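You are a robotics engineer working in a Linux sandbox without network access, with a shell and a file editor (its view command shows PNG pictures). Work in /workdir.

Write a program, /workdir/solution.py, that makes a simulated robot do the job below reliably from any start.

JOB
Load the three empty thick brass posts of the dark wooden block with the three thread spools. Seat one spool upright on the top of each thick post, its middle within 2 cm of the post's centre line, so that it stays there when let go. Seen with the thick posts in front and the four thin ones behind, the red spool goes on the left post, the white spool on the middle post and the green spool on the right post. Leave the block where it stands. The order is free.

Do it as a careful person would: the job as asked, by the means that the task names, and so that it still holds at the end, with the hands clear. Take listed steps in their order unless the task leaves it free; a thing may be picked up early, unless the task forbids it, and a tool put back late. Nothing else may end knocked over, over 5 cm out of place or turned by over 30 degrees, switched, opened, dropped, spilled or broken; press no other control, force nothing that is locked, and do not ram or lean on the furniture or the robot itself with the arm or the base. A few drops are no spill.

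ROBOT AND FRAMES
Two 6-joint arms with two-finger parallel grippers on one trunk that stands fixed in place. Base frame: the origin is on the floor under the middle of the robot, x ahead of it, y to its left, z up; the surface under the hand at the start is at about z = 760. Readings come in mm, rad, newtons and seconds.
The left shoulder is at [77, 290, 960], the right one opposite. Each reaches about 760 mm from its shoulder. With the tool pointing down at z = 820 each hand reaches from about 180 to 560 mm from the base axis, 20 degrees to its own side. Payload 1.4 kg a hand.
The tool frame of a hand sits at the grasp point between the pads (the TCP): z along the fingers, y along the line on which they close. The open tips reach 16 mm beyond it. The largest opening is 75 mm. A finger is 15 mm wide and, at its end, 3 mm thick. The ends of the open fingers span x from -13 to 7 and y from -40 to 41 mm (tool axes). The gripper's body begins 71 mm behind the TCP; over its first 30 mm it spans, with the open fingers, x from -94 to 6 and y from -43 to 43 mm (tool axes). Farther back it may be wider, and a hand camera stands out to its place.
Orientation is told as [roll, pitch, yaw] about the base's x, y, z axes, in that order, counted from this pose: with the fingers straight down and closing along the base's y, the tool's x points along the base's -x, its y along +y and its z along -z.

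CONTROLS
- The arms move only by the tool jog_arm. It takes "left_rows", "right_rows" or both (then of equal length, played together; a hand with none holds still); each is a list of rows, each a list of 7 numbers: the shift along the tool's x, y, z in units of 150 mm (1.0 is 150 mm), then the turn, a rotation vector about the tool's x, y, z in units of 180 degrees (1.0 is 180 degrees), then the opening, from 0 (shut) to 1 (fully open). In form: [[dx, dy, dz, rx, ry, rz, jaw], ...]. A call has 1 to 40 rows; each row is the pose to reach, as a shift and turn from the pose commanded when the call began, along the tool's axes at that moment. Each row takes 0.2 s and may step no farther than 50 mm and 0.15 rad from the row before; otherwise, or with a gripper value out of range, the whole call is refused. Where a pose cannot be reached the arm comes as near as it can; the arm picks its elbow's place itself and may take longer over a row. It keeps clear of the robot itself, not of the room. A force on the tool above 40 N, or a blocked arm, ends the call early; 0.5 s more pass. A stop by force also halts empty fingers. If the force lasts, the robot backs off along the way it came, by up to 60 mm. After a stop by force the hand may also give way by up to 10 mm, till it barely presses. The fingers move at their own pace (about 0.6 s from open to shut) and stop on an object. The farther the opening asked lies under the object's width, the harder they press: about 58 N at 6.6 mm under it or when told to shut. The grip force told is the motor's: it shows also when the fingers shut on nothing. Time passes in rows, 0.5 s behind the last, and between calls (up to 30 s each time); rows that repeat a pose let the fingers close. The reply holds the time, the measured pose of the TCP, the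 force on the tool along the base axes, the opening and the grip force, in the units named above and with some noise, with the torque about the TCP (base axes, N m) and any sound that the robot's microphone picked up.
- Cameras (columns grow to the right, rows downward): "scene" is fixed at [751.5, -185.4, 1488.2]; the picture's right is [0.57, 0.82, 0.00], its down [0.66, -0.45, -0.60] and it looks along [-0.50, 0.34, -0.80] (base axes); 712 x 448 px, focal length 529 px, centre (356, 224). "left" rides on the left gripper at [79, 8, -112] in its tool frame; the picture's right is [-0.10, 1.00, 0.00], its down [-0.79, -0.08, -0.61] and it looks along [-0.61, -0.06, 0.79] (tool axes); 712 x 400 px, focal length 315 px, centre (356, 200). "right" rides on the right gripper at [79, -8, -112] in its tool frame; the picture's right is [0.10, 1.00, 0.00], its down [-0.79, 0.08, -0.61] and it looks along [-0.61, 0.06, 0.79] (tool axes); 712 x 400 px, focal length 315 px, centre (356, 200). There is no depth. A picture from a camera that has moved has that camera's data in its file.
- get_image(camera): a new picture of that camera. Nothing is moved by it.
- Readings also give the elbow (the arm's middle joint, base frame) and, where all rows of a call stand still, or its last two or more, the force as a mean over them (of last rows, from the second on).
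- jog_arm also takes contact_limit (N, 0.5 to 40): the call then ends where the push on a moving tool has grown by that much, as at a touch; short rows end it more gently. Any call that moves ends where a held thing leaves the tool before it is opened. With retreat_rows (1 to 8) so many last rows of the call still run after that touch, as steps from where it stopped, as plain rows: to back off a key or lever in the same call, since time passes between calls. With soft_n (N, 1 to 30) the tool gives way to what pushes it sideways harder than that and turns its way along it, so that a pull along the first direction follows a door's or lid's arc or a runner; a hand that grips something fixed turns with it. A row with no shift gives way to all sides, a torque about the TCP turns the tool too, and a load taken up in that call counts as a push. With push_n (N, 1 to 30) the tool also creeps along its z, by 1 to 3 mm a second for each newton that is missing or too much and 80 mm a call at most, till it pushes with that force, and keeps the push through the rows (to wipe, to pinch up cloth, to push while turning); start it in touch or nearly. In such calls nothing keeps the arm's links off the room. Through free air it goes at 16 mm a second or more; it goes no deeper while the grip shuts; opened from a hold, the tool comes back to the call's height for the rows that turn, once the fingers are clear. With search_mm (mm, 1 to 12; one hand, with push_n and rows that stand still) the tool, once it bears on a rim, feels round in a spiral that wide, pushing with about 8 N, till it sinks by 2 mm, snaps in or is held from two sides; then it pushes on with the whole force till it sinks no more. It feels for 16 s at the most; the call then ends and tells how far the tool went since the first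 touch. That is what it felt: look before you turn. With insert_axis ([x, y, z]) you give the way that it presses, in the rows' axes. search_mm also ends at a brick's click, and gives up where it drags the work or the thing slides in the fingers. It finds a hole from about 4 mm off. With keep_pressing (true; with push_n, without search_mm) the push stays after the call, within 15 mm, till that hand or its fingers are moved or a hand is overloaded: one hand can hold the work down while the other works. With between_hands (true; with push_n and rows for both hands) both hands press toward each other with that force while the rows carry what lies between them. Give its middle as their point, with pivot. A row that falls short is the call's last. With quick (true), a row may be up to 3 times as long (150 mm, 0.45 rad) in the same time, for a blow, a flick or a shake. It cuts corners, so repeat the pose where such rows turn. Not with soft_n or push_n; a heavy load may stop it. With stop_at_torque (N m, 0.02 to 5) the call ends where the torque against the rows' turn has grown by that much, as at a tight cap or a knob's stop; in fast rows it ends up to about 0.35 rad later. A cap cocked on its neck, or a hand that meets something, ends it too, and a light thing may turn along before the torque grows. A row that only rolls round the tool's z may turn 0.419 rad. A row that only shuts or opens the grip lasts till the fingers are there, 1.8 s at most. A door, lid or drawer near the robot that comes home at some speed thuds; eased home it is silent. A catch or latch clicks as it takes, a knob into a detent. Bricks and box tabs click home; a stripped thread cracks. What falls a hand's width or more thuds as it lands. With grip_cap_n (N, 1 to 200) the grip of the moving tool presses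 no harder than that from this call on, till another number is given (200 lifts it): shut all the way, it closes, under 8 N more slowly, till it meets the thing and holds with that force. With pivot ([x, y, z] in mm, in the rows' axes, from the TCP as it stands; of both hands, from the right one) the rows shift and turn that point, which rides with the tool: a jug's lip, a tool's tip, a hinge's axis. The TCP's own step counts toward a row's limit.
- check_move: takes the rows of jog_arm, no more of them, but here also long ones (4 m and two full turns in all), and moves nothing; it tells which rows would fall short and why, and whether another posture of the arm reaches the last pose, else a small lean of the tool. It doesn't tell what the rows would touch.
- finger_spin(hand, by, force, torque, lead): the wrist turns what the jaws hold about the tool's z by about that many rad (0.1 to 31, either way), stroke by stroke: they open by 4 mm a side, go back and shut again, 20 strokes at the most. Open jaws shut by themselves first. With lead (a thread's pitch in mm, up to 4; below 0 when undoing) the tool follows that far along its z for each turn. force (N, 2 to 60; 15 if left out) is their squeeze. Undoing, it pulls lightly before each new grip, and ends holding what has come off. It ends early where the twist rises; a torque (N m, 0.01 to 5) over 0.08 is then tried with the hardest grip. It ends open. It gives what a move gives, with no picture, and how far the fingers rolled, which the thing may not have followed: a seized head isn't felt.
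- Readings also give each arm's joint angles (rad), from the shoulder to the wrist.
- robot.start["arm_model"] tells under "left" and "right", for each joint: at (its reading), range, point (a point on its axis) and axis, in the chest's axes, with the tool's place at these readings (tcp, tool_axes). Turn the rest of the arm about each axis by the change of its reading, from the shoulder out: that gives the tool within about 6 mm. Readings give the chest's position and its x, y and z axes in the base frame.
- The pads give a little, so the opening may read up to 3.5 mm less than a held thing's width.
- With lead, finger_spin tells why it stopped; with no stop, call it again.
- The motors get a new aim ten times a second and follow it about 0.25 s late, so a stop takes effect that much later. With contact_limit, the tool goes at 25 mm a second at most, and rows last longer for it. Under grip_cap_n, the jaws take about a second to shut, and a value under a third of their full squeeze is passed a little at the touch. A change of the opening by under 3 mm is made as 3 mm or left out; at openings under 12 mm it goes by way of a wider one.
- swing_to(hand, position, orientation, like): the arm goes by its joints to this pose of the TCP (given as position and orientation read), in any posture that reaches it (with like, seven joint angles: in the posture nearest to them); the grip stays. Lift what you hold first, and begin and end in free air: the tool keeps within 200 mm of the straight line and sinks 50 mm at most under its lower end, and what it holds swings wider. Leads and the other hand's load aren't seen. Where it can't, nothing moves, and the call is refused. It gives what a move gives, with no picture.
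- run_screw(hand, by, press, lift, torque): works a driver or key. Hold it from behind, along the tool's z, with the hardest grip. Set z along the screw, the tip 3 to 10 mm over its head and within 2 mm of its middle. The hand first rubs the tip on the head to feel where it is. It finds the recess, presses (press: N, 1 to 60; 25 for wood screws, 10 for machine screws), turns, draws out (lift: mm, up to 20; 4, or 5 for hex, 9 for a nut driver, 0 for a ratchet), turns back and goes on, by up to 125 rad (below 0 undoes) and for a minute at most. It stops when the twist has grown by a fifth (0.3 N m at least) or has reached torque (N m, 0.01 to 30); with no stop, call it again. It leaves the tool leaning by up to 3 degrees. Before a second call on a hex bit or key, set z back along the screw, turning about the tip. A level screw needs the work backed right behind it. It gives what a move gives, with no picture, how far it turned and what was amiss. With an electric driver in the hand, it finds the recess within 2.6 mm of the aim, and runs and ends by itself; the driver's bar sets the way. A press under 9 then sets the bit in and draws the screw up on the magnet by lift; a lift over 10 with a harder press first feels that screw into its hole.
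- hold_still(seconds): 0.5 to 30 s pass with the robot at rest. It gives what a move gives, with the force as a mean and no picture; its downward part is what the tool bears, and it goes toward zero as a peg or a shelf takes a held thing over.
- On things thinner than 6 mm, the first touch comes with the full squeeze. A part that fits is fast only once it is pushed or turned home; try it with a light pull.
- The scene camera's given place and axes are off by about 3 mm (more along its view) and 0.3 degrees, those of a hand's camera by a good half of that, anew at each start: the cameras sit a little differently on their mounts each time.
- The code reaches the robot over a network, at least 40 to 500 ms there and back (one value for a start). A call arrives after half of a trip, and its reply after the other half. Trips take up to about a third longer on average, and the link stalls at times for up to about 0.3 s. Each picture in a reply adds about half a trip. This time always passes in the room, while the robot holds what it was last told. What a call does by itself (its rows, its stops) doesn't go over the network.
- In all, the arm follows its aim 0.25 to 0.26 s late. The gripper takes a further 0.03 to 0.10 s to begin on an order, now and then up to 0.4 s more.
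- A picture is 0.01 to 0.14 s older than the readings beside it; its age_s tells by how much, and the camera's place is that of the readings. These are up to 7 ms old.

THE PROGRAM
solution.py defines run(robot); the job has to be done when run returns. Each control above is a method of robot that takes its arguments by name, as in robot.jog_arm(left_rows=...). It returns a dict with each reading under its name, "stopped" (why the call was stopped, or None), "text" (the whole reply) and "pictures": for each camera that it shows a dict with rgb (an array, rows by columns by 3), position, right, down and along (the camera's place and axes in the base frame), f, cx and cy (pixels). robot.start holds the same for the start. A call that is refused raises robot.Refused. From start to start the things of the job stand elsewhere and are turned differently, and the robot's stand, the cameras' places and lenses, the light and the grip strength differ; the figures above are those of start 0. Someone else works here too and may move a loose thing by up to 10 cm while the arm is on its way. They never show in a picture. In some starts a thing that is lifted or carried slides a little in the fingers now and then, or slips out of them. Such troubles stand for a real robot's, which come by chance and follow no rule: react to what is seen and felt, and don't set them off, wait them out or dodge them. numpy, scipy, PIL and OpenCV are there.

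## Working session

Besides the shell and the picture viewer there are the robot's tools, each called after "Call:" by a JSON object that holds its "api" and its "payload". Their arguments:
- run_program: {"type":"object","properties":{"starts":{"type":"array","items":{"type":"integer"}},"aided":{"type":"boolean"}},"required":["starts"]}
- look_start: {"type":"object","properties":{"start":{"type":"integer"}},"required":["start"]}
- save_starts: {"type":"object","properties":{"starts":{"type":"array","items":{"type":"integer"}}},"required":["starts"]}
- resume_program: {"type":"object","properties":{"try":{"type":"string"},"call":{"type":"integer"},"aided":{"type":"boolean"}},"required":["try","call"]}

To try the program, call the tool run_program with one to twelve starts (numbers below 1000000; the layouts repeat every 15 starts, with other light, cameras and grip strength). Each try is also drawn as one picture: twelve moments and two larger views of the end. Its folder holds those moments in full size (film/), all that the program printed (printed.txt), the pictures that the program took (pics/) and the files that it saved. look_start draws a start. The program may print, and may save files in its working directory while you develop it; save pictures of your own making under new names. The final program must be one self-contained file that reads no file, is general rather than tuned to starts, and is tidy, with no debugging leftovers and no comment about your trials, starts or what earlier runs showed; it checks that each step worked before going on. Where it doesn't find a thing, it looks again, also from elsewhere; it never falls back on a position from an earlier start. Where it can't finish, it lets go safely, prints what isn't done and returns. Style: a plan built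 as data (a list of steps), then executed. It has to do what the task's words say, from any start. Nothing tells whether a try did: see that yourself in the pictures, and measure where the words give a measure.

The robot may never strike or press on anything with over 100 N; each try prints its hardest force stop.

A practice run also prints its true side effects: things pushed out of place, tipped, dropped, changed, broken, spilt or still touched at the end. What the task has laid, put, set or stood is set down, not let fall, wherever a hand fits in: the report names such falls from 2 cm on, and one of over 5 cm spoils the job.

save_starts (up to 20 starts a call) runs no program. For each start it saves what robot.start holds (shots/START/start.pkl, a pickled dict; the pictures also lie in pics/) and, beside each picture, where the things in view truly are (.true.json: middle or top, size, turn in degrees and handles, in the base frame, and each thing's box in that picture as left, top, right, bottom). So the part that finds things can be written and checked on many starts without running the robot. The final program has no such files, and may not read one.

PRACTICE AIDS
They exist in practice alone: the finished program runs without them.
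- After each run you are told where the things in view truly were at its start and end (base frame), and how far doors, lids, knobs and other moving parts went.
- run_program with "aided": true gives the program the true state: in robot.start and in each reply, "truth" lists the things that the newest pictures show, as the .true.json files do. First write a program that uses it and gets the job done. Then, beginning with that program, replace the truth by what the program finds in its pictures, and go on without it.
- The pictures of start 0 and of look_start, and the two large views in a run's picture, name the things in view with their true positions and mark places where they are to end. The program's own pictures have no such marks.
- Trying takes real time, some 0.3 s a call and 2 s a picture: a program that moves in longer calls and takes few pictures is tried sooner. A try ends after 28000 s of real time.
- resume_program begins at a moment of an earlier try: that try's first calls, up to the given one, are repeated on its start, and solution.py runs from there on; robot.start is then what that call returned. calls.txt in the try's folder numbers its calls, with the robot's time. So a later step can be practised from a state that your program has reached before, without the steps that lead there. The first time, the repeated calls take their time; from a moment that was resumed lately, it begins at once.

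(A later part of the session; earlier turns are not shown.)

View /tmp/a.png

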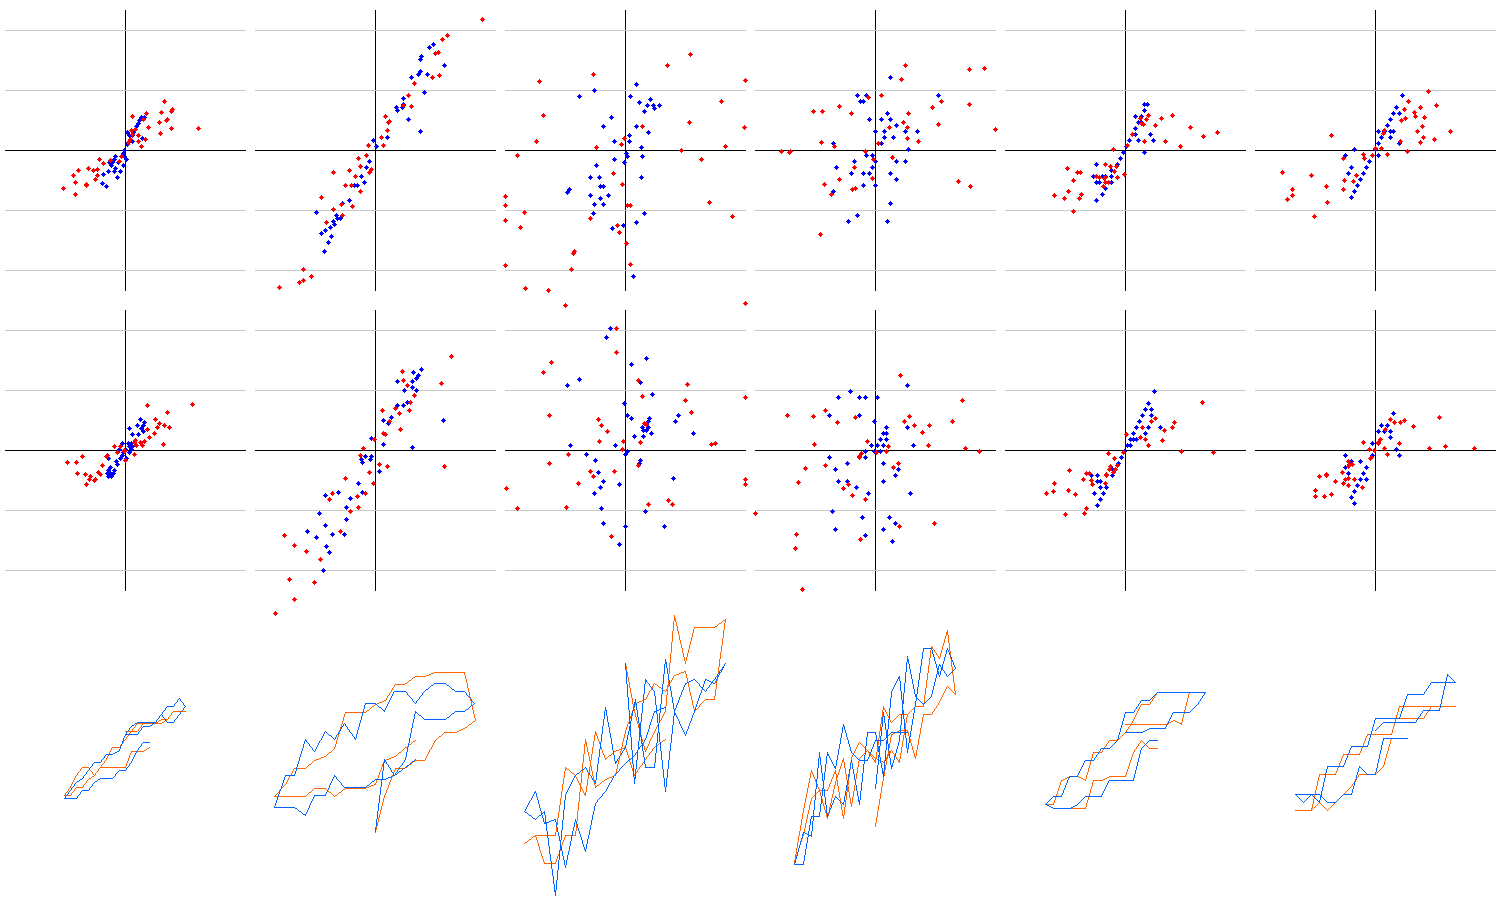

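```bash
cd /workdir; cat > dev/a4.py <<'E'
import pickle,numpy as np,sys
from scipy.spatial.transform import Rotation as Rot
np.set_printoptions(precision=1,suppress=True,linewidth=170)
L=pickle.load(open('runs/004_start11/log.pkl','rb'))
for side in('left',):
  S=[l for l in L if l['side']==side and l['tag']=='stair']
  for l in S[:32]: print(l['t'],l['cp'],l['p'],l['p']-l['cp'],np.degrees(Rot.from_matrix(l['R']@l['cR'].T).as_rotvec()),np.round(l['qc']*1000).astype(int),np.round(np.array(l['q'])[[0,1,3,4,5,6]]*1000-l['qc']*1000).astype(int))
E
python3 dev/a4.py
```

```text
7.1 [541.  54. 860.] [540.8  52.3 865.2] [-0.2 -1.7  5.2] [-0.2 -0.8  0.2] [ 393  958  922  937 1108 -926] [  5 -21  22 -19   6   8]
8.0 [539.4  54.1 857.8] [539.9  52.5 863.2] [ 0.5 -1.6  5.4] [-0.2 -0.7  0.2] [ 395  960  925  939 1110 -924] [  3 -14   7  -9   4   6]
8.9 [537.9  54.2 855.6] [539.2  52.  862.2] [ 1.3 -2.2  6.6] [-0.3 -0.7  0.1] [ 396  963  927  941 1112 -922] [  4 -10  -5   0   2   4]
9.8 [536.3  54.3 853.3] [537.7  53.1 860.1] [ 1.4 -1.2  6.8] [-0.3 -0.6  0. ] [ 398  965  930  943 1114 -920] [  2 -12  -3  -1   0   2]
10.6 [534.7  54.4 851.2] [536.4  53.2 858.6] [ 1.7 -1.2  7.4] [-0.5 -0.9  0. ] [ 399  968  932  945 1116 -918] [  1 -13   0  -3  -2   0]
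11.5 [533.1  54.5 849. ] [532.2  54.7 851.1] [-0.9  0.2  2.1] [-0.3 -0.3 -0.1] [ 401  970  935  947 1118 -916] [ -1 -15  21 -12  -4  -2]
12.4 [531.5  54.6 846.8] [531.9  54.3 852. ] [ 0.4 -0.3  5.2] [-0.5 -0.5 -0.2] [ 402  973  937  949 1120 -914] [ -1 -13   7  -3  -5  -4]
13.2 [529.9  54.7 844.6] [529.5  55.  848.1] [-0.4  0.3  3.5] [-0.5 -0.2 -0.1] [ 404  975  940  951 1122 -912] [ -3 -13  13  -5  -8  -3]
14.1 [528.3  54.9 842.5] [528.9  55.6 847.6] [0.6 0.7 5.1] [-0.2 -0.6 -0.1] [ 405  978  942  953 1124 -910] [ -2 -16  11  -4  -2  -5]
15.0 [526.7  55.  840.4] [527.6  56.1 846.7] [0.9 1.1 6.3] [-0.4 -0.7 -0.2] [ 407  980  945  955 1126 -908] [ -4 -17   8  -2  -4  -7]
15.9 [525.1  55.2 838.3] [527.5  56.2 845.3] [2.4 1.  7. ] [-0.6 -0.9 -0.3] [ 408  983  947  957 1128 -906] [ -5 -18   8  -6  -6  -9]
16.8 [526.7  55.  840.4] [527.7  56.3 844.4] [1.  1.3 4. ] [-0.2 -0.2 -0.2] [ 407  980  945  955 1126 -908] [ -4  -3 -10  12  -4  -7]
17.6 [528.3  54.9 842.5] [528.9  55.9 844.6] [0.6 1.  2.1] [-0.  -0.  -0.1] [ 405  978  942  953 1124 -910] [-2 -1 -7  7 -2 -5]
18.5 [529.9  54.7 844.6] [529.9  55.9 846.2] [-0.   1.2  1.6] [ 0.1  0.1 -0. ] [ 404  975  940  951 1122 -912] [-3  2 -8 12  0 -3]
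19.4 [531.5  54.6 846.8] [531.   56.2 843.4] [-0.5  1.6 -3.4] [0.3 0.3 0.1] [ 402  973  937  949 1120 -914] [-2  4  5 -1  2 -1]
20.2 [533.1  54.5 849. ] [531.2  56.6 844. ] [-1.9  2.1 -5. ] [0.5 0.7 0.1] [ 401  970  935  947 1118 -916] [-1  6  6  1  4  1]
21.1 [534.7  54.4 851.2] [532.6  56.  845.3] [-2.1  1.6 -5.9] [0.7 0.7 0.2] [ 399  968  932  945 1116 -918] [1 8 5 1 6 3]
22.1 [536.3  54.3 853.3] [534.9  55.  846.2] [-1.4  0.7 -7.1] [0.4 0.5 0.2] [ 398  965  930  943 1114 -920] [ 2  9  9 -9  5  5]
23.0 [537.9  54.2 855.6] [535.5  55.1 848. ] [-2.4  0.9 -7.6] [ 0.7  0.7 -0. ] [ 396  963  927  941 1112 -922] [ 2 11  8 -4  7  0]
23.8 [539.4  54.1 857.8] [536.8  54.6 849.8] [-2.6  0.5 -8. ] [0.6 0.7 0.1] [ 395  960  925  939 1110 -924] [ 3 10  9 -5  5  2]
24.7 [541.  54. 860.] [538.8  54.  853.1] [-2.2  0.  -6.9] [0.5 0.8 0.1] [ 393  958  922  937 1108 -926] [ 3 11  5 -2  4  4]
25.6 [542.5  53.9 862.2] [541.3  53.7 856.8] [-1.2 -0.2 -5.4] [0.4 0.7 0.3] [ 392  955  920  935 1106 -928] [ 2 12 -4  2  4  6]
26.5 [544.1  53.9 864.5] [541.5  53.6 857.7] [-2.6 -0.3 -6.8] [0.7 0.9 0.1] [ 390  953  917  933 1104 -930] [ 4 14 -2  6  6  3]
27.3 [545.6  53.8 866.8] [543.1  53.9 858.4] [-2.5  0.1 -8.4] [0.5 1.  0.2] [ 389  950  915  931 1102 -932] [ 2 17 -2  4  5  5]
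28.2 [547.1  53.8 869. ] [545.1  54.3 860.1] [-2.   0.5 -8.9] [0.5 0.7 0.4] [ 387  948  912  929 1100 -934] [ 2 10 13 -9  7  7]
29.1 [548.6  53.7 871.3] [548.2  52.9 868.6] [-0.4 -0.8 -2.7] [0.3 0.4 0.1] [ 386  945  910  927 1098 -936] [ 1 11 -9  5  2  4]
30.0 [550.1  53.7 873.6] [549.6  52.3 869.8] [-0.5 -1.4 -3.8] [0.3 0.4 0.1] [ 384  943  907  925 1096 -938] [ 5 12 -6  2  5  6]
30.9 [551.6  53.7 875.9] [550.7  51.4 871.6] [-0.9 -2.3 -4.3] [0.4 0.4 0.2] [ 383  940  905  923 1094 -940] [  6  13 -11   4   7   8]
31.7 [553.1  53.7 878.3] [550.7  52.7 872.3] [-2.4 -1.  -6. ] [ 0.6  0.7 -0.1] [ 381  938  902  921 1092 -942] [ 6 15 -8 11  8  1]
32.6 [554.6  53.7 880.6] [551.7  53.1 871.9] [-2.9 -0.6 -8.7] [ 0.6  1.  -0. ] [ 380  935  900  919 1090 -944] [ 4 14  1  3  4  3]
33.5 [556.   53.7 883. ] [555.4  52.2 875.4] [-0.6 -1.5 -7.6] [0.4 0.4 0.2] [ 378  933  897  917 1088 -946] [ 4 13  2 -8  6  5]
34.3 [554.6  53.7 880.6] [553.5  53.  874.9] [-1.1 -0.7 -5.7] [0.3 0.4 0. ] [ 380  935  900  919 1090 -944] [ 2 11  1 -3  3  3]
```

```bash
cd /workdir; cat > dev/a1.py <<'E'
import pickle,numpy as np
from PIL import Image
L=pickle.load(open('runs/003_start3/log.pkl','rb'))
V=[l for l in L if l['tag']=='spool']
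m=Image.new('RGB',(1500,900))
for k,l in enumerate(V[:4]):
    m.paste(Image.fromarray(l['pic']['rgb'][:180,200:500][::-1,::-1]).resize((750,450),Image.BICUBIC),(750*(k%2),450*(k//2)))
m.save('/tmp/a.png')
E
python3 dev/a1.py
```

```text
(no output)
```

View /tmp/a.png

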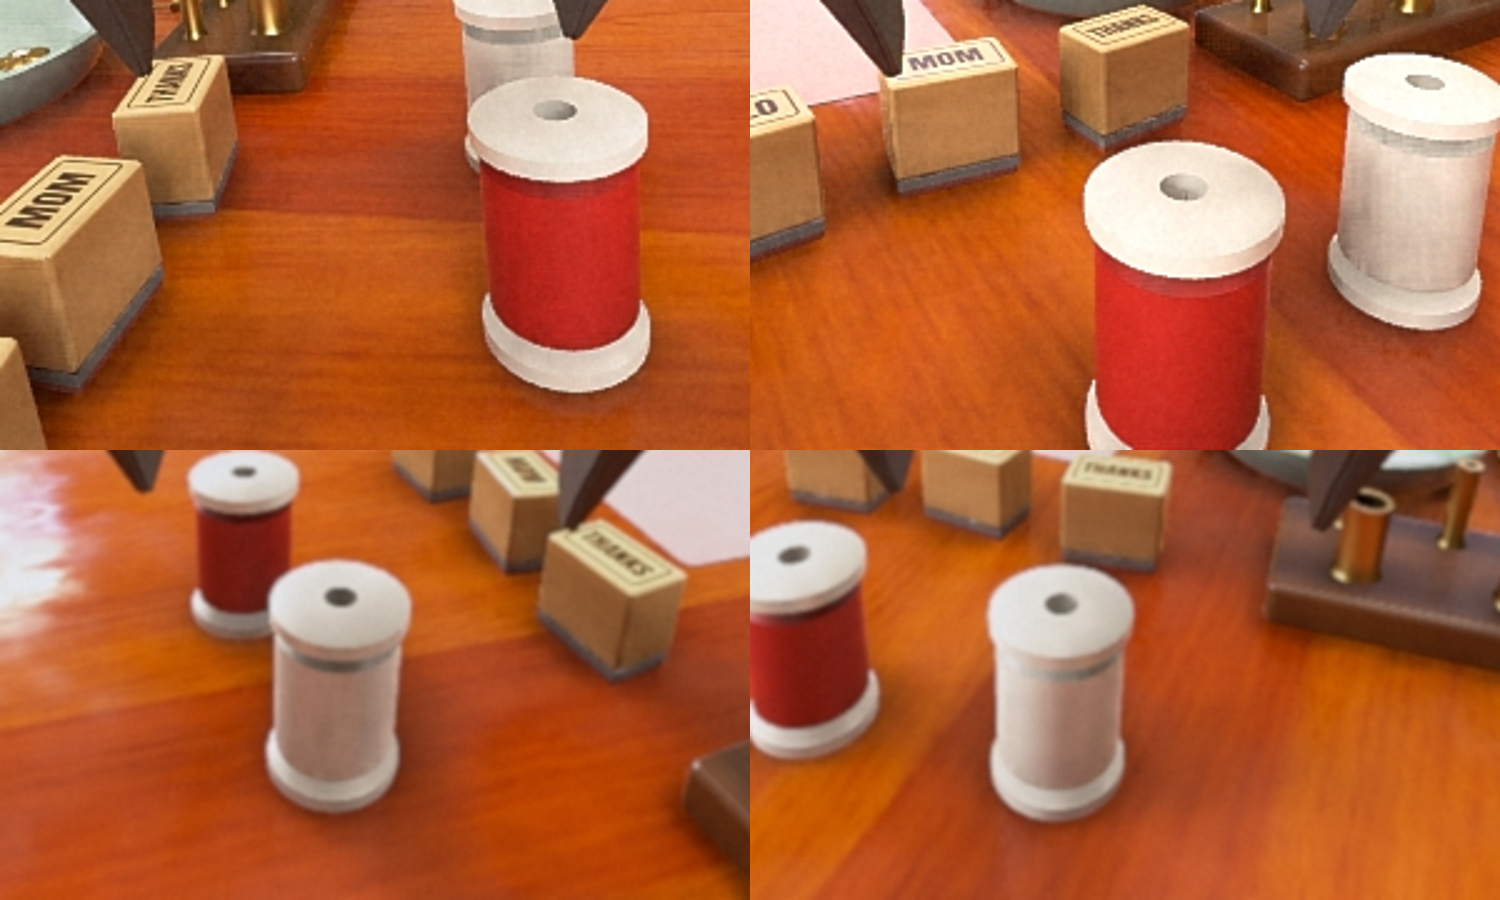

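```bash
cd /workdir; cat > dev/vis.py <<'E'
import cv2
import numpy as np
from scipy.spatial.transform import Rotation

UP = np.array([0.0, 0.0, 1.0])
G = dict(bx=26., by=65., bh=14., fil=2.5, kx=-11., kp=42., kr=6.75, kb=4.6, kz=37., nx=11., np=30., nr=3.5, nb=1.7, nz=40.,
         fr=14., f0=0., f1=3., tr=12.5, t0=4., t1=37., f2=38., f3=41., hz=42.5, hr=3.4)

def unit(v):
    return v / np.maximum(np.linalg.norm(v, axis=-1, keepdims=True), 1e-9)
def turn(vector):
    return Rotation.from_rotvec(vector).as_matrix()
def frame(position, axes=np.eye(3)):
    T = np.eye(4); T[:3, :3] = axes; T[:3, 3] = position
    return T
def inv(T):
    return frame(-T[:3, :3].T @ T[:3, 3], T[:3, :3].T)
def apply(T, points):
    return np.asarray(points) @ T[:3, :3].T + T[:3, 3]

class View:
    def __init__(self, picture):
        self.eye = np.array(picture['position'], float)
        u, _, v = np.linalg.svd(np.array([picture[k] for k in ('right', 'down', 'along')], float))
        self.axes = u @ v
        self.f = picture['f']
        self.centre = np.array([picture['cx'], picture['cy']]) - 0.5
        self.rgb = cv2.GaussianBlur(np.asarray(picture['rgb'], np.float32), (0, 0), 0.6)
        self.size = np.array(self.rgb.shape[1::-1])
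        self.blind = np.zeros(self.rgb.shape[:2], np.uint8)
    def project(self, points):
        q = (points - self.eye) @ self.axes.T
        return q[..., :2] / np.maximum(q[..., 2:], 1.0) * self.f + self.centre
    def sees(self, px, margin=3):
        inside = np.all((px >= margin) & (px < self.size - 1 - margin), axis=-1)
        i = np.clip(np.rint(px), 0, self.size - 1).astype(int)
        return inside & (self.blind[i[..., 1], i[..., 0]] == 0)
    def sample(self, px, image=None):
        px = px.astype(np.float32)
        return cv2.remap(self.rgb if image is None else image, px[..., 0], px[..., 1], cv2.INTER_LINEAR, borderMode=cv2.BORDER_REPLICATE)

ANY = (0., 0., 0.)
BRIGHTER = (0.9, 0.9, 0.)
REDDER = (1.2, 0., 0.)
LESS_WHITE = (0., -0.3, -0.7)

def rim(centre, radius, cue, count):
    a = (np.arange(count) + 0.5) * 2 * np.pi / count
    out = np.stack([np.cos(a), np.sin(a), 0 * a], 1)
    return np.hstack([centre + radius * out, np.cross(UP, out), out, np.tile(cue, (count, 1))])

def flank(eye, start, end, radius, cue, count, faces=()):
    start, end = np.array(start, float), np.array(end, float)
    along = unit(end - start)
    sight = eye - start - along * ((eye - start) @ along)
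    sine = min(radius / np.linalg.norm(sight), 0.9)
    rows = [np.zeros((0, 12))]
    for side in (-1, 1):
        out = unit(sight) * sine + side * np.cross(along, unit(sight)) * np.sqrt(1 - sine ** 2)
        if all(out @ face > 0 for face in faces):
            s = (np.arange(count)[:, None] + 0.5) / count
            rows.append(np.hstack([start + s * (end - start) + radius * out, np.tile(np.r_[along, out, cue], (count, 1))]))
    return np.vstack(rows)

def posts():
    return ([(G['kx'], k * G['kp'], G['kr'], G['kb'], G['kz']) for k in (1, 0, -1)] +
            [(G['nx'], k * G['np'], G['nr'], G['nb'], G['nz']) for k in (1.5, .5, -.5, -1.5)])

def block_solids():
    return [(x, y, r, G['bh'], top) for x, y, r, _, top in posts()]

def block_edges(eye):
    rows = []
    for x, y, r, bore, top in posts():
        n = 20 if r > 5 else 10
        rows += [rim((x, y, top), bore, BRIGHTER, n), rim((x, y, top), r, ANY, n),
                 flank(eye, (x, y, G['bh'] + 3), (x, y, top - 1), r, ANY, 6)]
    f = G['fil']
    half = np.array([G['bx'] - f, G['by'] - f, 0])
    for out, count in (((1, 0, 0), 30), ((-1, 0, 0), 30), ((0, 1, 0), 14), ((0, -1, 0), 14)):
        out = np.array(out, float)
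        along = np.cross(UP, out) * (half - 2)
        for z, face in ((G['bh'] - f, UP), (f, -UP)):
            mid = out * half + z * UP
            rows.append(flank(eye, mid - along, mid + along, f, REDDER, count, (out, face)))
    return np.vstack(rows)

def spool_solids():
    return [(0, 0, G['fr'], G['f0'], G['f1']), (0, 0, G['tr'], G['f1'], G['f2']), (0, 0, G['fr'], G['f2'], G['f3'])]

def spool_edges(eye, colour):
    thread = LESS_WHITE if colour == 'white' else ANY
    def part(z, radius, cue, far):
        r = rim((0, 0, z), radius, cue, 48)
        facing = np.sum(unit((eye - r[:, :3]) * [1, 1, 0]) * r[:, 6:9], 1)
        return r[facing < -0.1] if far else r[facing > 0.1]
    rows = [flank(eye, (0, 0, G['t0'] + 2), (0, 0, G['t1'] - 2), G['tr'], thread, 14)]
    low = G['f0'] < eye[2]
    high = G['f3'] < eye[2]
    rows += [part(G['f0'], G['fr'], LESS_WHITE, not low), part(G['f3'], G['fr'], LESS_WHITE, high)]
    if high: rows.append(rim((0, 0, G['hz']), G['hr'], (.4, .4, .4), 12))
    if colour != 'white':
        rows += [part(G['f2'], G['fr'], LESS_WHITE, False), part(G['t0'], G['tr'], -np.array(LESS_WHITE), False)]
    return np.vstack(rows)

def hidden(eye, points, solids, slack=0.3):
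    ray = points - eye
    dz = np.where(np.abs(ray[:, 2]) < 1e-6, 1e-6, ray[:, 2])
    result = np.zeros(len(points), bool)
    for x, y, r, z0, z1 in solids:
        a, b = (z0 + slack - eye[2]) / dz, (z1 - slack - eye[2]) / dz
        lo, hi = np.maximum(np.minimum(a, b), 0), np.minimum(np.maximum(a, b), 1)
        to = np.array([x, y]) - eye[:2]
        s = np.clip(ray[:, :2] @ to / np.sum(ray[:, :2] ** 2, 1), lo, hi)
        result |= (lo < hi) & (np.linalg.norm(ray[:, :2] * s[:, None] - to, axis=1) < r - slack)
    return result

class Shape:
    def __init__(s, edges, solids, pivot): s.edges, s.solids, s.pivot = edges, solids, np.array(pivot, float)
BLOCK = Shape(block_edges, block_solids, (0, 0, 25))
SPOOL = {c: Shape(lambda eye, c=c: spool_edges(eye, c), spool_solids, (0, 0, 21)) for c in ('red', 'white', 'green')}

def outline(view, shape, pose, others=()):
    eye = apply(inv(pose), view.eye)
    e = shape.edges(eye)
    e = e[~hidden(eye, e[:, :3], shape.solids())]
    P = apply(pose, e[:, :3])
    px = view.project(P)
    keep = view.sees(px)
    for other, at in others:
        keep &= ~hidden(apply(inv(at), view.eye), apply(inv(at), P), other.solids(), -1.0)
    e, P, px = e[keep], P[keep], px[keep]
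    t = unit(view.project(P + 0.1 * e[:, 3:6] @ pose[:3, :3].T) - px)
    n = t[:, ::-1] * [1, -1]
    n *= np.sign(np.sum(n * (view.project(P + 0.1 * e[:, 6:9] @ pose[:3, :3].T) - px), 1))[:, None]
    return P, px, n, e[:, 9:]

def strength(step, cue):
    signed = np.sum(step * cue[:, None], -1)
    return np.where(cue.any(1)[:, None], signed, 0.7 * np.linalg.norm(step, axis=-1))

def find_edges(view, px, n, cue, reach):
    d = np.arange(-reach - 1.5, reach + 1.6, 0.5)
    profile = view.sample(px[:, None] + d[None, :, None] * n[:, None])
    s = strength(profile[:, 4:] - profile[:, :-4], cue)
    d = d[2:-2]
    peak = (s[:, 1:-1] >= s[:, :-2]) & (s[:, 1:-1] > s[:, 2:])
    merit = np.where(peak, np.tanh(s[:, 1:-1] / 50) * np.exp(-0.5 * (d[1:-1] / reach) ** 2 * 1.5), 0)
    k = np.argmax(merit, 1) + 1
    i = np.arange(len(px))
    a, b, c = s[i, k - 1], s[i, k], s[i, k + 1]
    shift = d[k] + 0.25 * np.clip((c - a) / np.maximum(2 * b - a - c, 1e-6), -1, 1)
    return shift, np.where(merit[i, k - 1] > 0, np.tanh(np.maximum(b - 4, 0) / 25), 0)

def nudge(pose, shape, x):
    about = apply(pose, shape.pivot)
    R = turn(x[:3])
    return frame(about + x[3:] - R @ about, R) @ pose

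def fit(view, shape, prior, spread, start=None, others=(), reaches=(5, 4, 3, 3, 2, 2, 2)):
    pose = prior if start is None else start
    stiff = 1 / np.asarray(spread, float) ** 2
    for reach in reaches:
        P, px, n, cue = outline(view, shape, pose, others)
        if len(P) < 15:
            return pose, 0.0, None
        shift, weight = find_edges(view, px, n, cue, reach)
        arm = P - apply(pose, shape.pivot)
        g = np.stack([np.sum(n * (view.project(P + 0.1 * a) - px), 1) * 10 for a in np.eye(3)], 1)
        J = np.hstack([np.cross(arm, g), g])
        off = np.r_[Rotation.from_matrix(pose[:3, :3] @ prior[:3, :3].T).as_rotvec(), apply(pose, shape.pivot) - apply(prior, shape.pivot)]
        x = np.zeros(6)
        for scale in (reach / 2, reach / 3, reach / 4):
            w = weight / (1 + ((shift - J @ x) / scale) ** 2) ** 2
            H = J.T @ (J * w[:, None]) + np.diag(stiff)
            x = np.linalg.solve(H, J.T @ (w * shift) - stiff * off)
        pose = nudge(pose, shape, x)
    return pose, float(np.mean(weight / (1 + ((shift - J @ x) / 0.8) ** 2))), H

def search(view, shape, pose, radius, others=(), count=4):
    P, px, n, cue = outline(view, shape, pose, others)
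    if len(P) < 15: return []
    soft = cv2.GaussianBlur(view.rgb, (0, 0), 1.0)
    g = np.arange(-radius, radius + 1, 1.5)
    grid = np.stack(np.meshgrid(g, g), -1).reshape(-1, 2)
    at = px[:, None] + grid
    s = strength(view.sample(at + 1.5 * n[:, None], soft) - view.sample(at - 1.5 * n[:, None], soft), cue)
    score = np.tanh(s / 40).mean(0).reshape(len(g), -1).astype(np.float32)
    peaks = np.flatnonzero(score == cv2.dilate(score, np.ones((5, 5))))
    depth = (P.mean(0) - view.eye) @ view.axes[2]
    return [(score.flat[k], frame(grid[k] @ view.axes[:2] * depth / view.f) @ pose) for k in peaks[np.argsort(-score.flat[peaks])][:count]]

def draw(view, items, scale=3, box=None):
    im = cv2.resize(np.clip(view.rgb, 0, 255).astype(np.uint8), None, fx=scale, fy=scale, interpolation=cv2.INTER_CUBIC)
    for k, (shape, pose) in enumerate(items):
        P, px, n, cue = outline(view, shape, pose, items[:k] + items[k+1:])
        if not len(P): continue
        sh, w = find_edges(view, px, n, cue, 2)
        for p, a, b in zip(px, sh, w):
            cv2.circle(im, tuple(np.rint((p + .5) * scale - .5).astype(int)), 1, (0, 255, 0) if abs(a) < .8 and b > .3 else (0, 120, 255), -1)
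    if box is not None:
        x0, y0, x1, y1 = [int(b * scale) for b in box]; im = im[max(y0,0):y1, max(x0,0):x1]
    return im
E
cat > dev/c1.py <<'E'
import sys,pickle,time;sys.path.insert(0,'dev')
from vis import *
from PIL import Image
np.set_printoptions(precision=2,suppress=True,linewidth=170)
L=pickle.load(open('runs/003_start3/log.pkl','rb'))
V=[l for l in L if l['tag']=='view']
B=frame([452,-38,760])
out=[];keep=[]
for l in V:
    v=View(l['pic']);t=time.time()
    sp=[.08]*3+[8]*3
    c=[]
    for dz in (-8,0,8):
        c+=search(v,BLOCK,frame(v.axes[2]*dz)@B,30,count=2)
    r=[fit(v,BLOCK,B,sp,start=p) for _,p in c]
    T,q,H=max(r,key=lambda x:x[1])
    print(l['side'],np.array([x[1] for x in r]),np.degrees(Rotation.from_matrix(T[:3,:3]).as_rotvec()),apply(T@inv(B),l['p'])-l['p'],round(time.time()-t,2))
    out.append(draw(v,[(BLOCK,T)],2,(170,0,540,200))[::-1,::-1]);keep.append((l['pic'],T))
pickle.dump(keep,open('/tmp/keep.pkl','wb'))
Image.fromarray(np.vstack([np.hstack([out[0],out[1]]),np.hstack([out[4],out[10]])])).save('/tmp/a.png')
E
python3 dev/c1.py
```

```text
left [0.29 0.26 0.46 0.38 0.35 0.38] [-0.78  1.14  0.24] [1.38 4.02 0.18] 1.29
left [0.31 0.31 0.4  0.36 0.35 0.24] [-0.46  1.37  1.1 ] [1.35 4.49 0.85] 0.96
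left [0.4  0.19 0.42 0.4  0.38 0.42] [-3.37 -0.24 -0.72] [ 2.74 -0.1  -5.73] 0.84
left [0.42 0.32 0.35 0.22 0.33 0.2 ] [-1.95  0.56  0.42] [ 1.05  2.59 -1.11] 0.93
left [0.4  0.35 0.46 0.26 0.46 0.23] [-1.15  0.5   0.4 ] [ 0.7   0.34 -2.11] 0.81
left [0.32 0.25 0.36 0.34 0.34 0.29] [-1.73  0.15 -0.13] [-2.63  1.47 -2.96] 0.71
right [0.22 0.15 0.4  0.19 0.32 0.29] [ 0.3  -0.43 -1.37] [2.12 2.79 0.97] 0.91
right [0.24 0.12 0.31 0.24 0.32 0.24] [ 1.   -0.61 -1.07] [ 2.48  3.9  -1.14] 0.76
right [0.21 0.1  0.27 0.3  0.28 0.3 ] [ 1.57 -1.66 -0.41] [ 1.23  6.22 -5.33] 0.67
right [0.31 0.34 0.36 0.35 0.33 0.36] [-0.79 -0.36 -0.96] [ 2.95 -0.3   2.08] 0.67
right [0.22 0.34 0.35 0.33 0.36 0.23] [-0.46  0.16 -0.93] [3.61 0.75 0.81] 0.89
right [0.21 0.15 0.26 0.2  0.27 0.29] [-0.9  -1.28 -0.34] [-0.29  9.68 -5.96] 0.65
```

View /tmp/a.png

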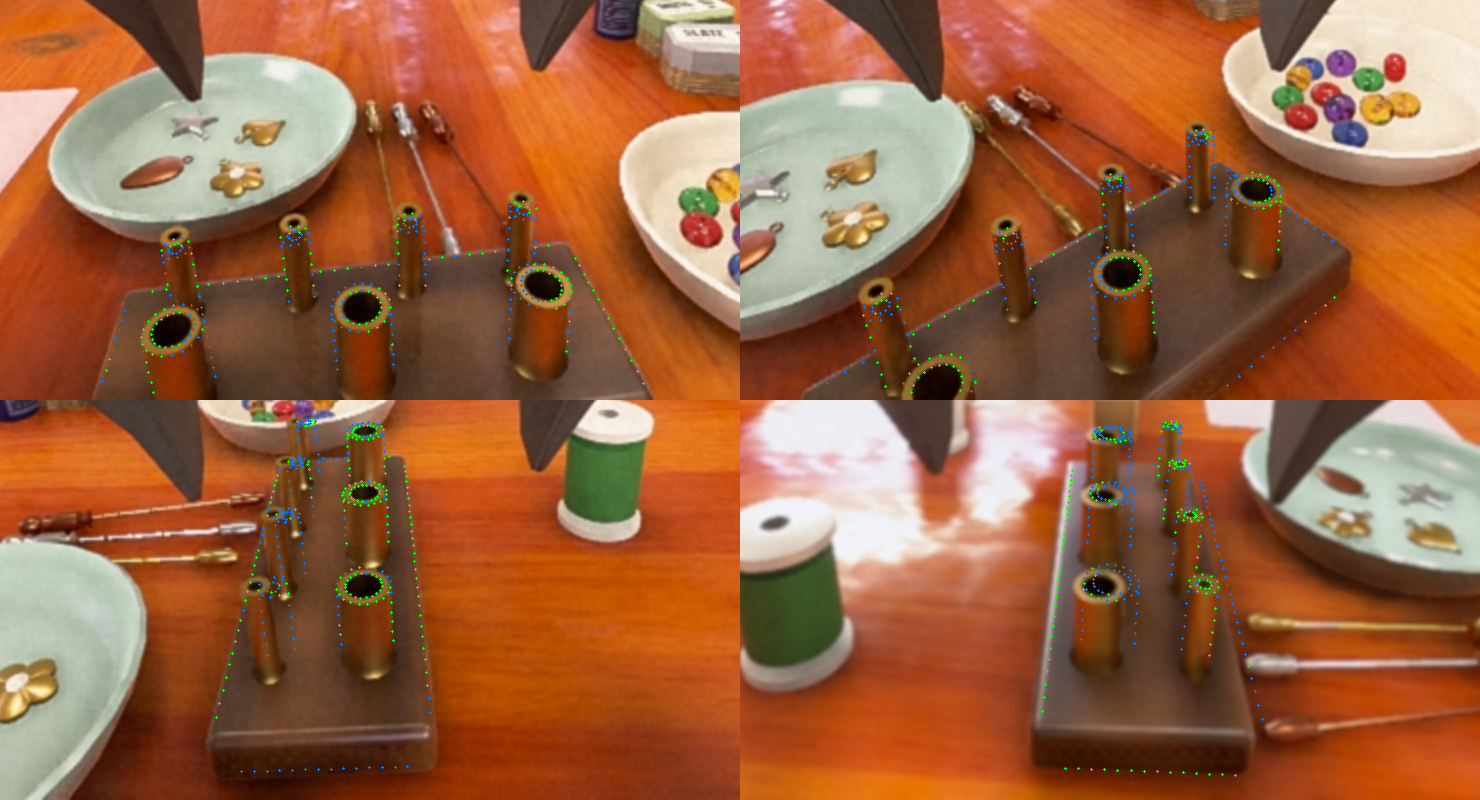

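```bash
cd /workdir; cat > dev/calib.py <<'E'
from vis import *
def calibrate(items,names,spread,iters=6,reach=(3,3,2,2,2,2)):
    # items: list of [view,shape,prior,pose]
    for it in range(iters):
        Hs=np.eye(len(names))*0.5;bs=np.zeros(len(names));qs=[]
        for item in items:
            v,shape,prior,T=item
            T,q,H=fit(v,shape,prior,spread,start=T,reaches=(reach[it],2));item[3]=T;qs.append(q)
            eye=apply(inv(T),v.eye);e=shape.edges(eye)
            P,px,n,cue=outline(v,shape,T)
            Pall=apply(T,e[:,:3]);idx=[np.argmin(np.linalg.norm(Pall-p,axis=1)) for p in P]
            sh,w=find_edges(v,px,n,cue,reach[it]);w=w/(1+(sh/(reach[it]/2.5))**2)**2
            g=np.stack([np.sum(n*(v.project(P+0.1*a)-px),1)*10 for a in np.eye(3)],1)
            J=np.hstack([np.cross(P-apply(T,shape.pivot),g),g]);K=[]
            for k in names:
                G[k]+=.001;e2=shape.edges(eye);G[k]-=.001
                K.append(np.sum(g*((e2[idx,:3]-e[idx,:3])@T[:3,:3].T),1)*1000 if len(e2)==len(e) else 0*sh)
            K=np.array(K).T
            A=J.T@(J*w[:,None])+np.diag(1/np.array(spread)**2);Bm=J.T@(K*w[:,None])
            Hs+=K.T@(K*w[:,None])-Bm.T@np.linalg.solve(A,Bm);bs+=K.T@(w*sh)
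        d=np.linalg.solve(Hs,bs)
        for k,x in zip(names,d): G[k]+=x
        print(round(np.mean(qs),3),{k:round(float(G[k]),2) for k in names})
    print('sd',np.sqrt(np.diag(np.linalg.inv(Hs)))*.4)
E
cat > dev/c1.py <<'E'
import sys,pickle,time;sys.path.insert(0,'dev')
from calib import *
from PIL import Image
np.set_printoptions(precision=2,suppress=True,linewidth=170)
G.update(nx=13,bh=12,kz=36,kr=6.5,nr=3.3,fil=2)
L=pickle.load(open('runs/003_start3/log.pkl','rb'))
V=[l for l in L if l['tag']=='view']
B=frame([452,-38,760]);sp=[.08]*3+[8]*3
for rnd in range(2):
  items=[]
  for l in V:
    v=View(l['pic']);c=[]
    for dz in (-8,0,8): c+=search(v,BLOCK,frame(v.axes[2]*dz)@B,30,count=2)
    T,q,H=max([fit(v,BLOCK,B,sp,start=p) for _,p in c],key=lambda x:x[1])
    items.append([v,BLOCK,B,T])
  calibrate(items,['bx','bh','fil','kx','kp','kr','kb','kz','nx','np','nr','nb'],sp)
for l,(v,_,_,T) in zip(V,items): print(l['side'],np.degrees(Rotation.from_matrix(T[:3,:3]).as_rotvec()),apply(T@inv(B),l['p'])-l['p'])
out=[draw(v,[(BLOCK,T)],2,(170,0,540,200))[::-1,::-1] for v,_,_,T in items]
Image.fromarray(np.vstack([np.hstack([out[0],out[1]]),np.hstack([out[4],out[10]])])).save('/tmp/a.png')
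E
python3 dev/c1.py
```

```text
0.468 {'bx': 26.35, 'bh': 11.52, 'fil': 3.51, 'kx': -12.24, 'kp': 41.19, 'kr': 6.14, 'kb': 4.21, 'kz': 35.78, 'nx': 12.01, 'np': 29.45, 'nr': 3.26, 'nb': 1.47}
0.585 {'bx': 24.8, 'bh': 13.0, 'fil': -0.93, 'kx': -9.31, 'kp': 43.36, 'kr': 6.39, 'kb': 4.33, 'kz': 36.49, 'nx': 16.43, 'np': 31.0, 'nr': 3.42, 'nb': 1.48}
0.168 {'bx': 24.84, 'bh': 14.01, 'fil': 1.99, 'kx': -8.96, 'kp': 42.19, 'kr': 6.19, 'kb': 4.2, 'kz': 36.84, 'nx': 16.39, 'np': 30.23, 'nr': 3.32, 'nb': 1.38}
0.168 {'bx': 24.69, 'bh': 12.61, 'fil': -1.78, 'kx': -9.16, 'kp': 43.44, 'kr': 6.38, 'kb': 4.31, 'kz': 36.37, 'nx': 16.89, 'np': 31.12, 'nr': 3.39, 'nb': 1.41}
0.186 {'bx': 24.79, 'bh': 12.93, 'fil': 0.47, 'kx': -9.38, 'kp': 42.4, 'kr': 6.19, 'kb': 4.18, 'kz': 36.43, 'nx': 16.16, 'np': 30.39, 'nr': 3.3, 'nb': 1.42}
0.195 {'bx': 24.78, 'bh': 11.73, 'fil': -3.18, 'kx': -9.5, 'kp': 43.7, 'kr': 6.33, 'kb': 4.27, 'kz': 36.11, 'nx': 17.01, 'np': 31.37, 'nr': 3.37, 'nb': 1.45}
sd [0.07 0.19 0.35 0.1  0.11 0.03 0.04 0.08 0.11 0.08 0.02 0.04]
0.585 {'bx': 24.86, 'bh': 12.23, 'fil': -1.86, 'kx': -9.74, 'kp': 43.38, 'kr': 6.35, 'kb': 4.31, 'kz': 36.15, 'nx': 16.24, 'np': 31.03, 'nr': 3.4, 'nb': 1.45}
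0.623 {'bx': 25.0, 'bh': 12.33, 'fil': -1.46, 'kx': -9.91, 'kp': 43.25, 'kr': 6.36, 'kb': 4.32, 'kz': 36.17, 'nx': 15.93, 'np': 30.91, 'nr': 3.43, 'nb': 1.46}
0.633 {'bx': 25.04, 'bh': 12.27, 'fil': -1.48, 'kx': -9.98, 'kp': 43.21, 'kr': 6.38, 'kb': 4.32, 'kz': 36.18, 'nx': 15.82, 'np': 30.88, 'nr': 3.47, 'nb': 1.45}
0.637 {'bx': 25.13, 'bh': 12.15, 'fil': -1.45, 'kx': -10.16, 'kp': 43.16, 'kr': 6.38, 'kb': 4.32, 'kz': 36.14, 'nx': 15.62, 'np': 30.85, 'nr': 3.48, 'nb': 1.45}
0.641 {'bx': 25.21, 'bh': 12.13, 'fil': -1.19, 'kx': -10.3, 'kp': 43.06, 'kr': 6.37, 'kb': 4.32, 'kz': 36.12, 'nx': 15.42, 'np': 30.78, 'nr': 3.48, 'nb': 1.45}
0.643 {'bx': 25.28, 'bh': 12.33, 'fil': -0.49, 'kx': -10.43, 'kp': 42.9, 'kr': 6.35, 'kb': 4.3, 'kz': 36.12, 'nx': 15.19, 'np': 30.66, 'nr': 3.48, 'nb': 1.44}
sd [0.04 0.17 0.35 0.05 0.07 0.01 0.01 0.04 0.08 0.05 0.01 0.01]
left [-0.31  0.53  0.66] [ 1.32  3.38 -0.27]
left [-0.3   0.67  0.65] [1.15 2.81 0.27]
left [-0.45  0.64  0.58] [ 0.72  2.32 -0.29]
left [-0.06  0.64  0.63] [0.36 2.17 0.85]
left [-0.26  0.7   0.58] [0.13 0.45 0.06]
left [-0.25  0.12  0.47] [-3.71  1.68 -0.3 ]
right [ 0.18 -1.23 -1.35] [1.9  3.1  0.41]
right [ 0.36 -1.19 -1.2 ] [0.82 3.8  0.25]
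right [ 0.03 -1.23 -1.21] [-0.59  3.98 -0.97]
right [-0.32 -0.88 -0.87] [-0.93  3.56 -1.75]
right [-0.62 -0.81 -0.83] [-0.71  4.74 -1.88]
right [-0.63 -1.7  -0.87] [-2.51  5.51 -0.3 ]
```

View /tmp/a.png

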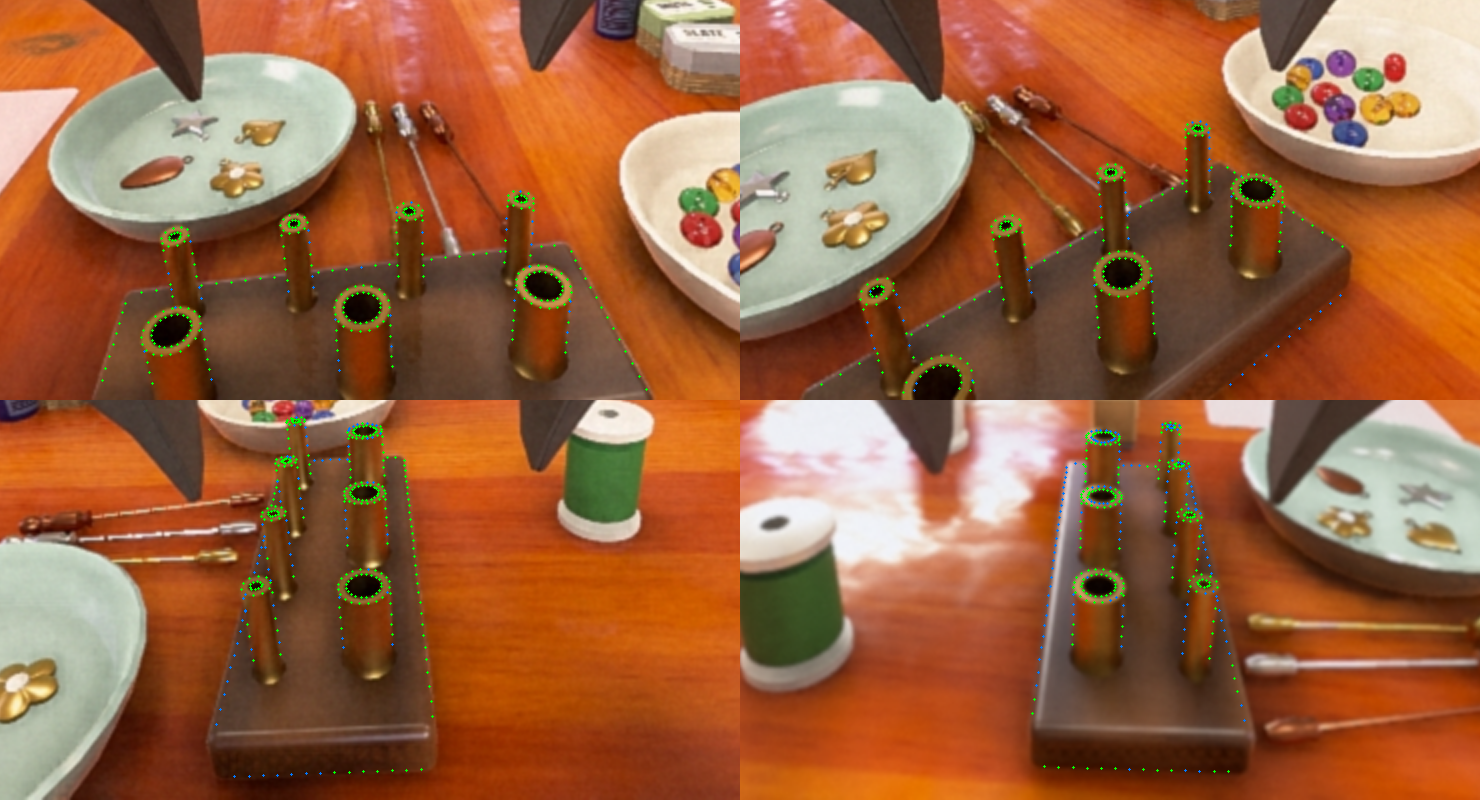

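```bash
cd /workdir; sed -i "s/^G = dict(bx.*/G = dict(bx=26., by=65., bh=12., fil=2.5, kx=-11., kp=42., kr=6.25, kb=4.2, kz=36., nx=14., np=30., nr=3.4, nb=1.4, nz=40.,/" dev/vis.py; cat > dev/c2.py <<'E'
import sys,pickle,time;sys.path.insert(0,'dev')
from calib import *
from PIL import Image
np.set_printoptions(precision=2,suppress=True,linewidth=170)
L=pickle.load(open('runs/003_start3/log.pkl','rb'))
V=[l for l in L if l['tag']=='view']+[l for l in L if l['tag']=='spool']
B=frame([452,-38,760]);sp=[.08]*3+[8]*3
items=[]
for l in V:
    v=View(l['pic']);c=[]
    for dz in (-8,0,8): c+=search(v,BLOCK,frame(v.axes[2]*dz)@B,30,count=2)
    T,q,H=max([fit(v,BLOCK,B,sp,start=p) for _,p in c],key=lambda x:x[1])
    items.append([v,BLOCK,B,T]);print(round(q,2),end=' ')
calibrate(items[:12],['bx','by','bh','kx','kr','kb','kz','nx','nr','nb'],sp,iters=4)
S={'red':(359,121),'white':(363,63),'green':(358,-69)}
its=[]
for v,_,_,T in items:
    for c,xy in S.items():
        P=T@inv(B)@frame([*xy,760])
        if v.sees(v.project(apply(P,[[0,0,0],[0,0,43]])),20).all():
            r=[fit(v,SPOOL[c],P,[.03]*3+[5]*3,start=p) for _,p in search(v,SPOOL[c],P,12,count=2)]
            Q,q,H=max(r,key=lambda x:x[1])
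            if q>.55: its.append([v,SPOOL[c],P,Q])
calibrate(its,['f1','tr','t0','f2','f3','hz','hr'],[.03]*3+[5]*3)
out=[]
for v,s,P,Q in its:
    d=(apply(Q,[0,0,21])-apply(P,[0,0,21]));los=unit(P[:3,3]-v.eye)
    print([k for k in SPOOL if SPOOL[k] is s],d,'depth',round(d@los,1),int(np.linalg.norm(P[:3,3]-v.eye)),np.degrees(np.cross(P[:3,2],Q[:3,2])))
    c=v.project(apply(Q,[0,0,21]));im=draw(v,[(s,Q)],3,(c[0]-50,c[1]-70,c[0]+50,c[1]+70))[::-1,::-1]
    o=np.zeros((420,300,3),np.uint8);o[:im.shape[0],:im.shape[1]]=im[:420,:300];out.append(o)
out+=[out[0]*0]*10
Image.fromarray(np.vstack([np.hstack(out[:5]),np.hstack(out[5:10])])).save('/tmp/a.png')
E
python3 dev/c2.py
```

```text
0.75 0.71 0.65 0.65 0.64 0.64 0.68 0.61 0.53 0.61 0.52 0.56 0.54 0.37 0.61 0.5 0.629 {'bx': 25.53, 'by': 64.65, 'bh': 13.08, 'kx': -10.82, 'kr': 6.21, 'kb': 4.2, 'kz': 36.14, 'nx': 14.2, 'nr': 3.38, 'nb': 1.41}
0.645 {'bx': 25.4, 'by': 64.6, 'bh': 13.28, 'kx': -10.85, 'kr': 6.2, 'kb': 4.21, 'kz': 36.16, 'nx': 14.21, 'nr': 3.38, 'nb': 1.42}
0.647 {'bx': 25.36, 'by': 64.59, 'bh': 13.34, 'kx': -10.83, 'kr': 6.21, 'kb': 4.21, 'kz': 36.16, 'nx': 14.22, 'nr': 3.4, 'nb': 1.41}
0.648 {'bx': 25.33, 'by': 64.57, 'bh': 13.38, 'kx': -10.84, 'kr': 6.21, 'kb': 4.21, 'kz': 36.15, 'nx': 14.22, 'nr': 3.41, 'nb': 1.41}
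sd [0.04 0.07 0.09 0.05 0.01 0.01 0.04 0.05 0.01 0.01]
0.691 {'f1': 3.0, 'tr': 12.5, 't0': 4.67, 'f2': 36.78, 'f3': 40.73, 'hz': 41.27, 'hr': 3.16}
0.728 {'f1': 3.0, 'tr': 12.7, 't0': 5.73, 'f2': 37.95, 'f3': 42.02, 'hz': 42.51, 'hr': 3.17}
0.752 {'f1': 3.0, 'tr': 12.58, 't0': 6.09, 'f2': 37.92, 'f3': 41.59, 'hz': 42.25, 'hr': 3.11}
0.775 {'f1': 3.0, 'tr': 12.57, 't0': 6.58, 'f2': 38.16, 'f3': 41.85, 'hz': 42.48, 'hr': 3.12}
0.798 {'f1': 3.0, 'tr': 12.57, 't0': 6.77, 'f2': 38.19, 'f3': 41.9, 'hz': 42.52, 'hr': 3.12}
0.803 {'f1': 3.0, 'tr': 12.51, 't0': 6.72, 'f2': 37.96, 'f3': 41.62, 'hz': 42.25, 'hr': 3.12}
sd [0.57 0.03 0.06 0.1  0.12 0.1  0.03]
['green'] [-0.35 -1.43  0.19] depth 1.0 215 [-0.    0.26  0.  ]
['green'] [-0.33 -1.49  0.25] depth 1.1 248 [-0.04  0.28 -0.  ]
['green'] [-0.68  0.28  1.42] depth -0.5 210 [ 0.21  0.5  -0.  ]
['red'] [-1.18 -0.09  1.43] depth -0.8 159 [ 0.14  1.01 -0.  ]
['green'] [-0.49 -0.57  2.4 ] depth -0.2 326 [-1.17  0.65  0.01]
['white'] [-0.37  0.28  1.82] depth -1.4 180 [-0.85  0.32  0.  ]
['green'] [-0.48 -0.57  1.9 ] depth -0.4 283 [-0.41  0.8  -0.  ]
['red'] [-0.24  0.74  0.48] depth 0.2 231 [0.62 0.03 0.01]
['white'] [-0.57 -0.33  1.14] depth -1.2 191 [0.01 0.23 0.  ]
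['red'] [-2.39  0.08  3.96] depth -4.0 211 [0.86 0.61 0.03]
['white'] [-2.62 -0.37  3.9 ] depth -4.6 192 [1.   0.62 0.04]
```

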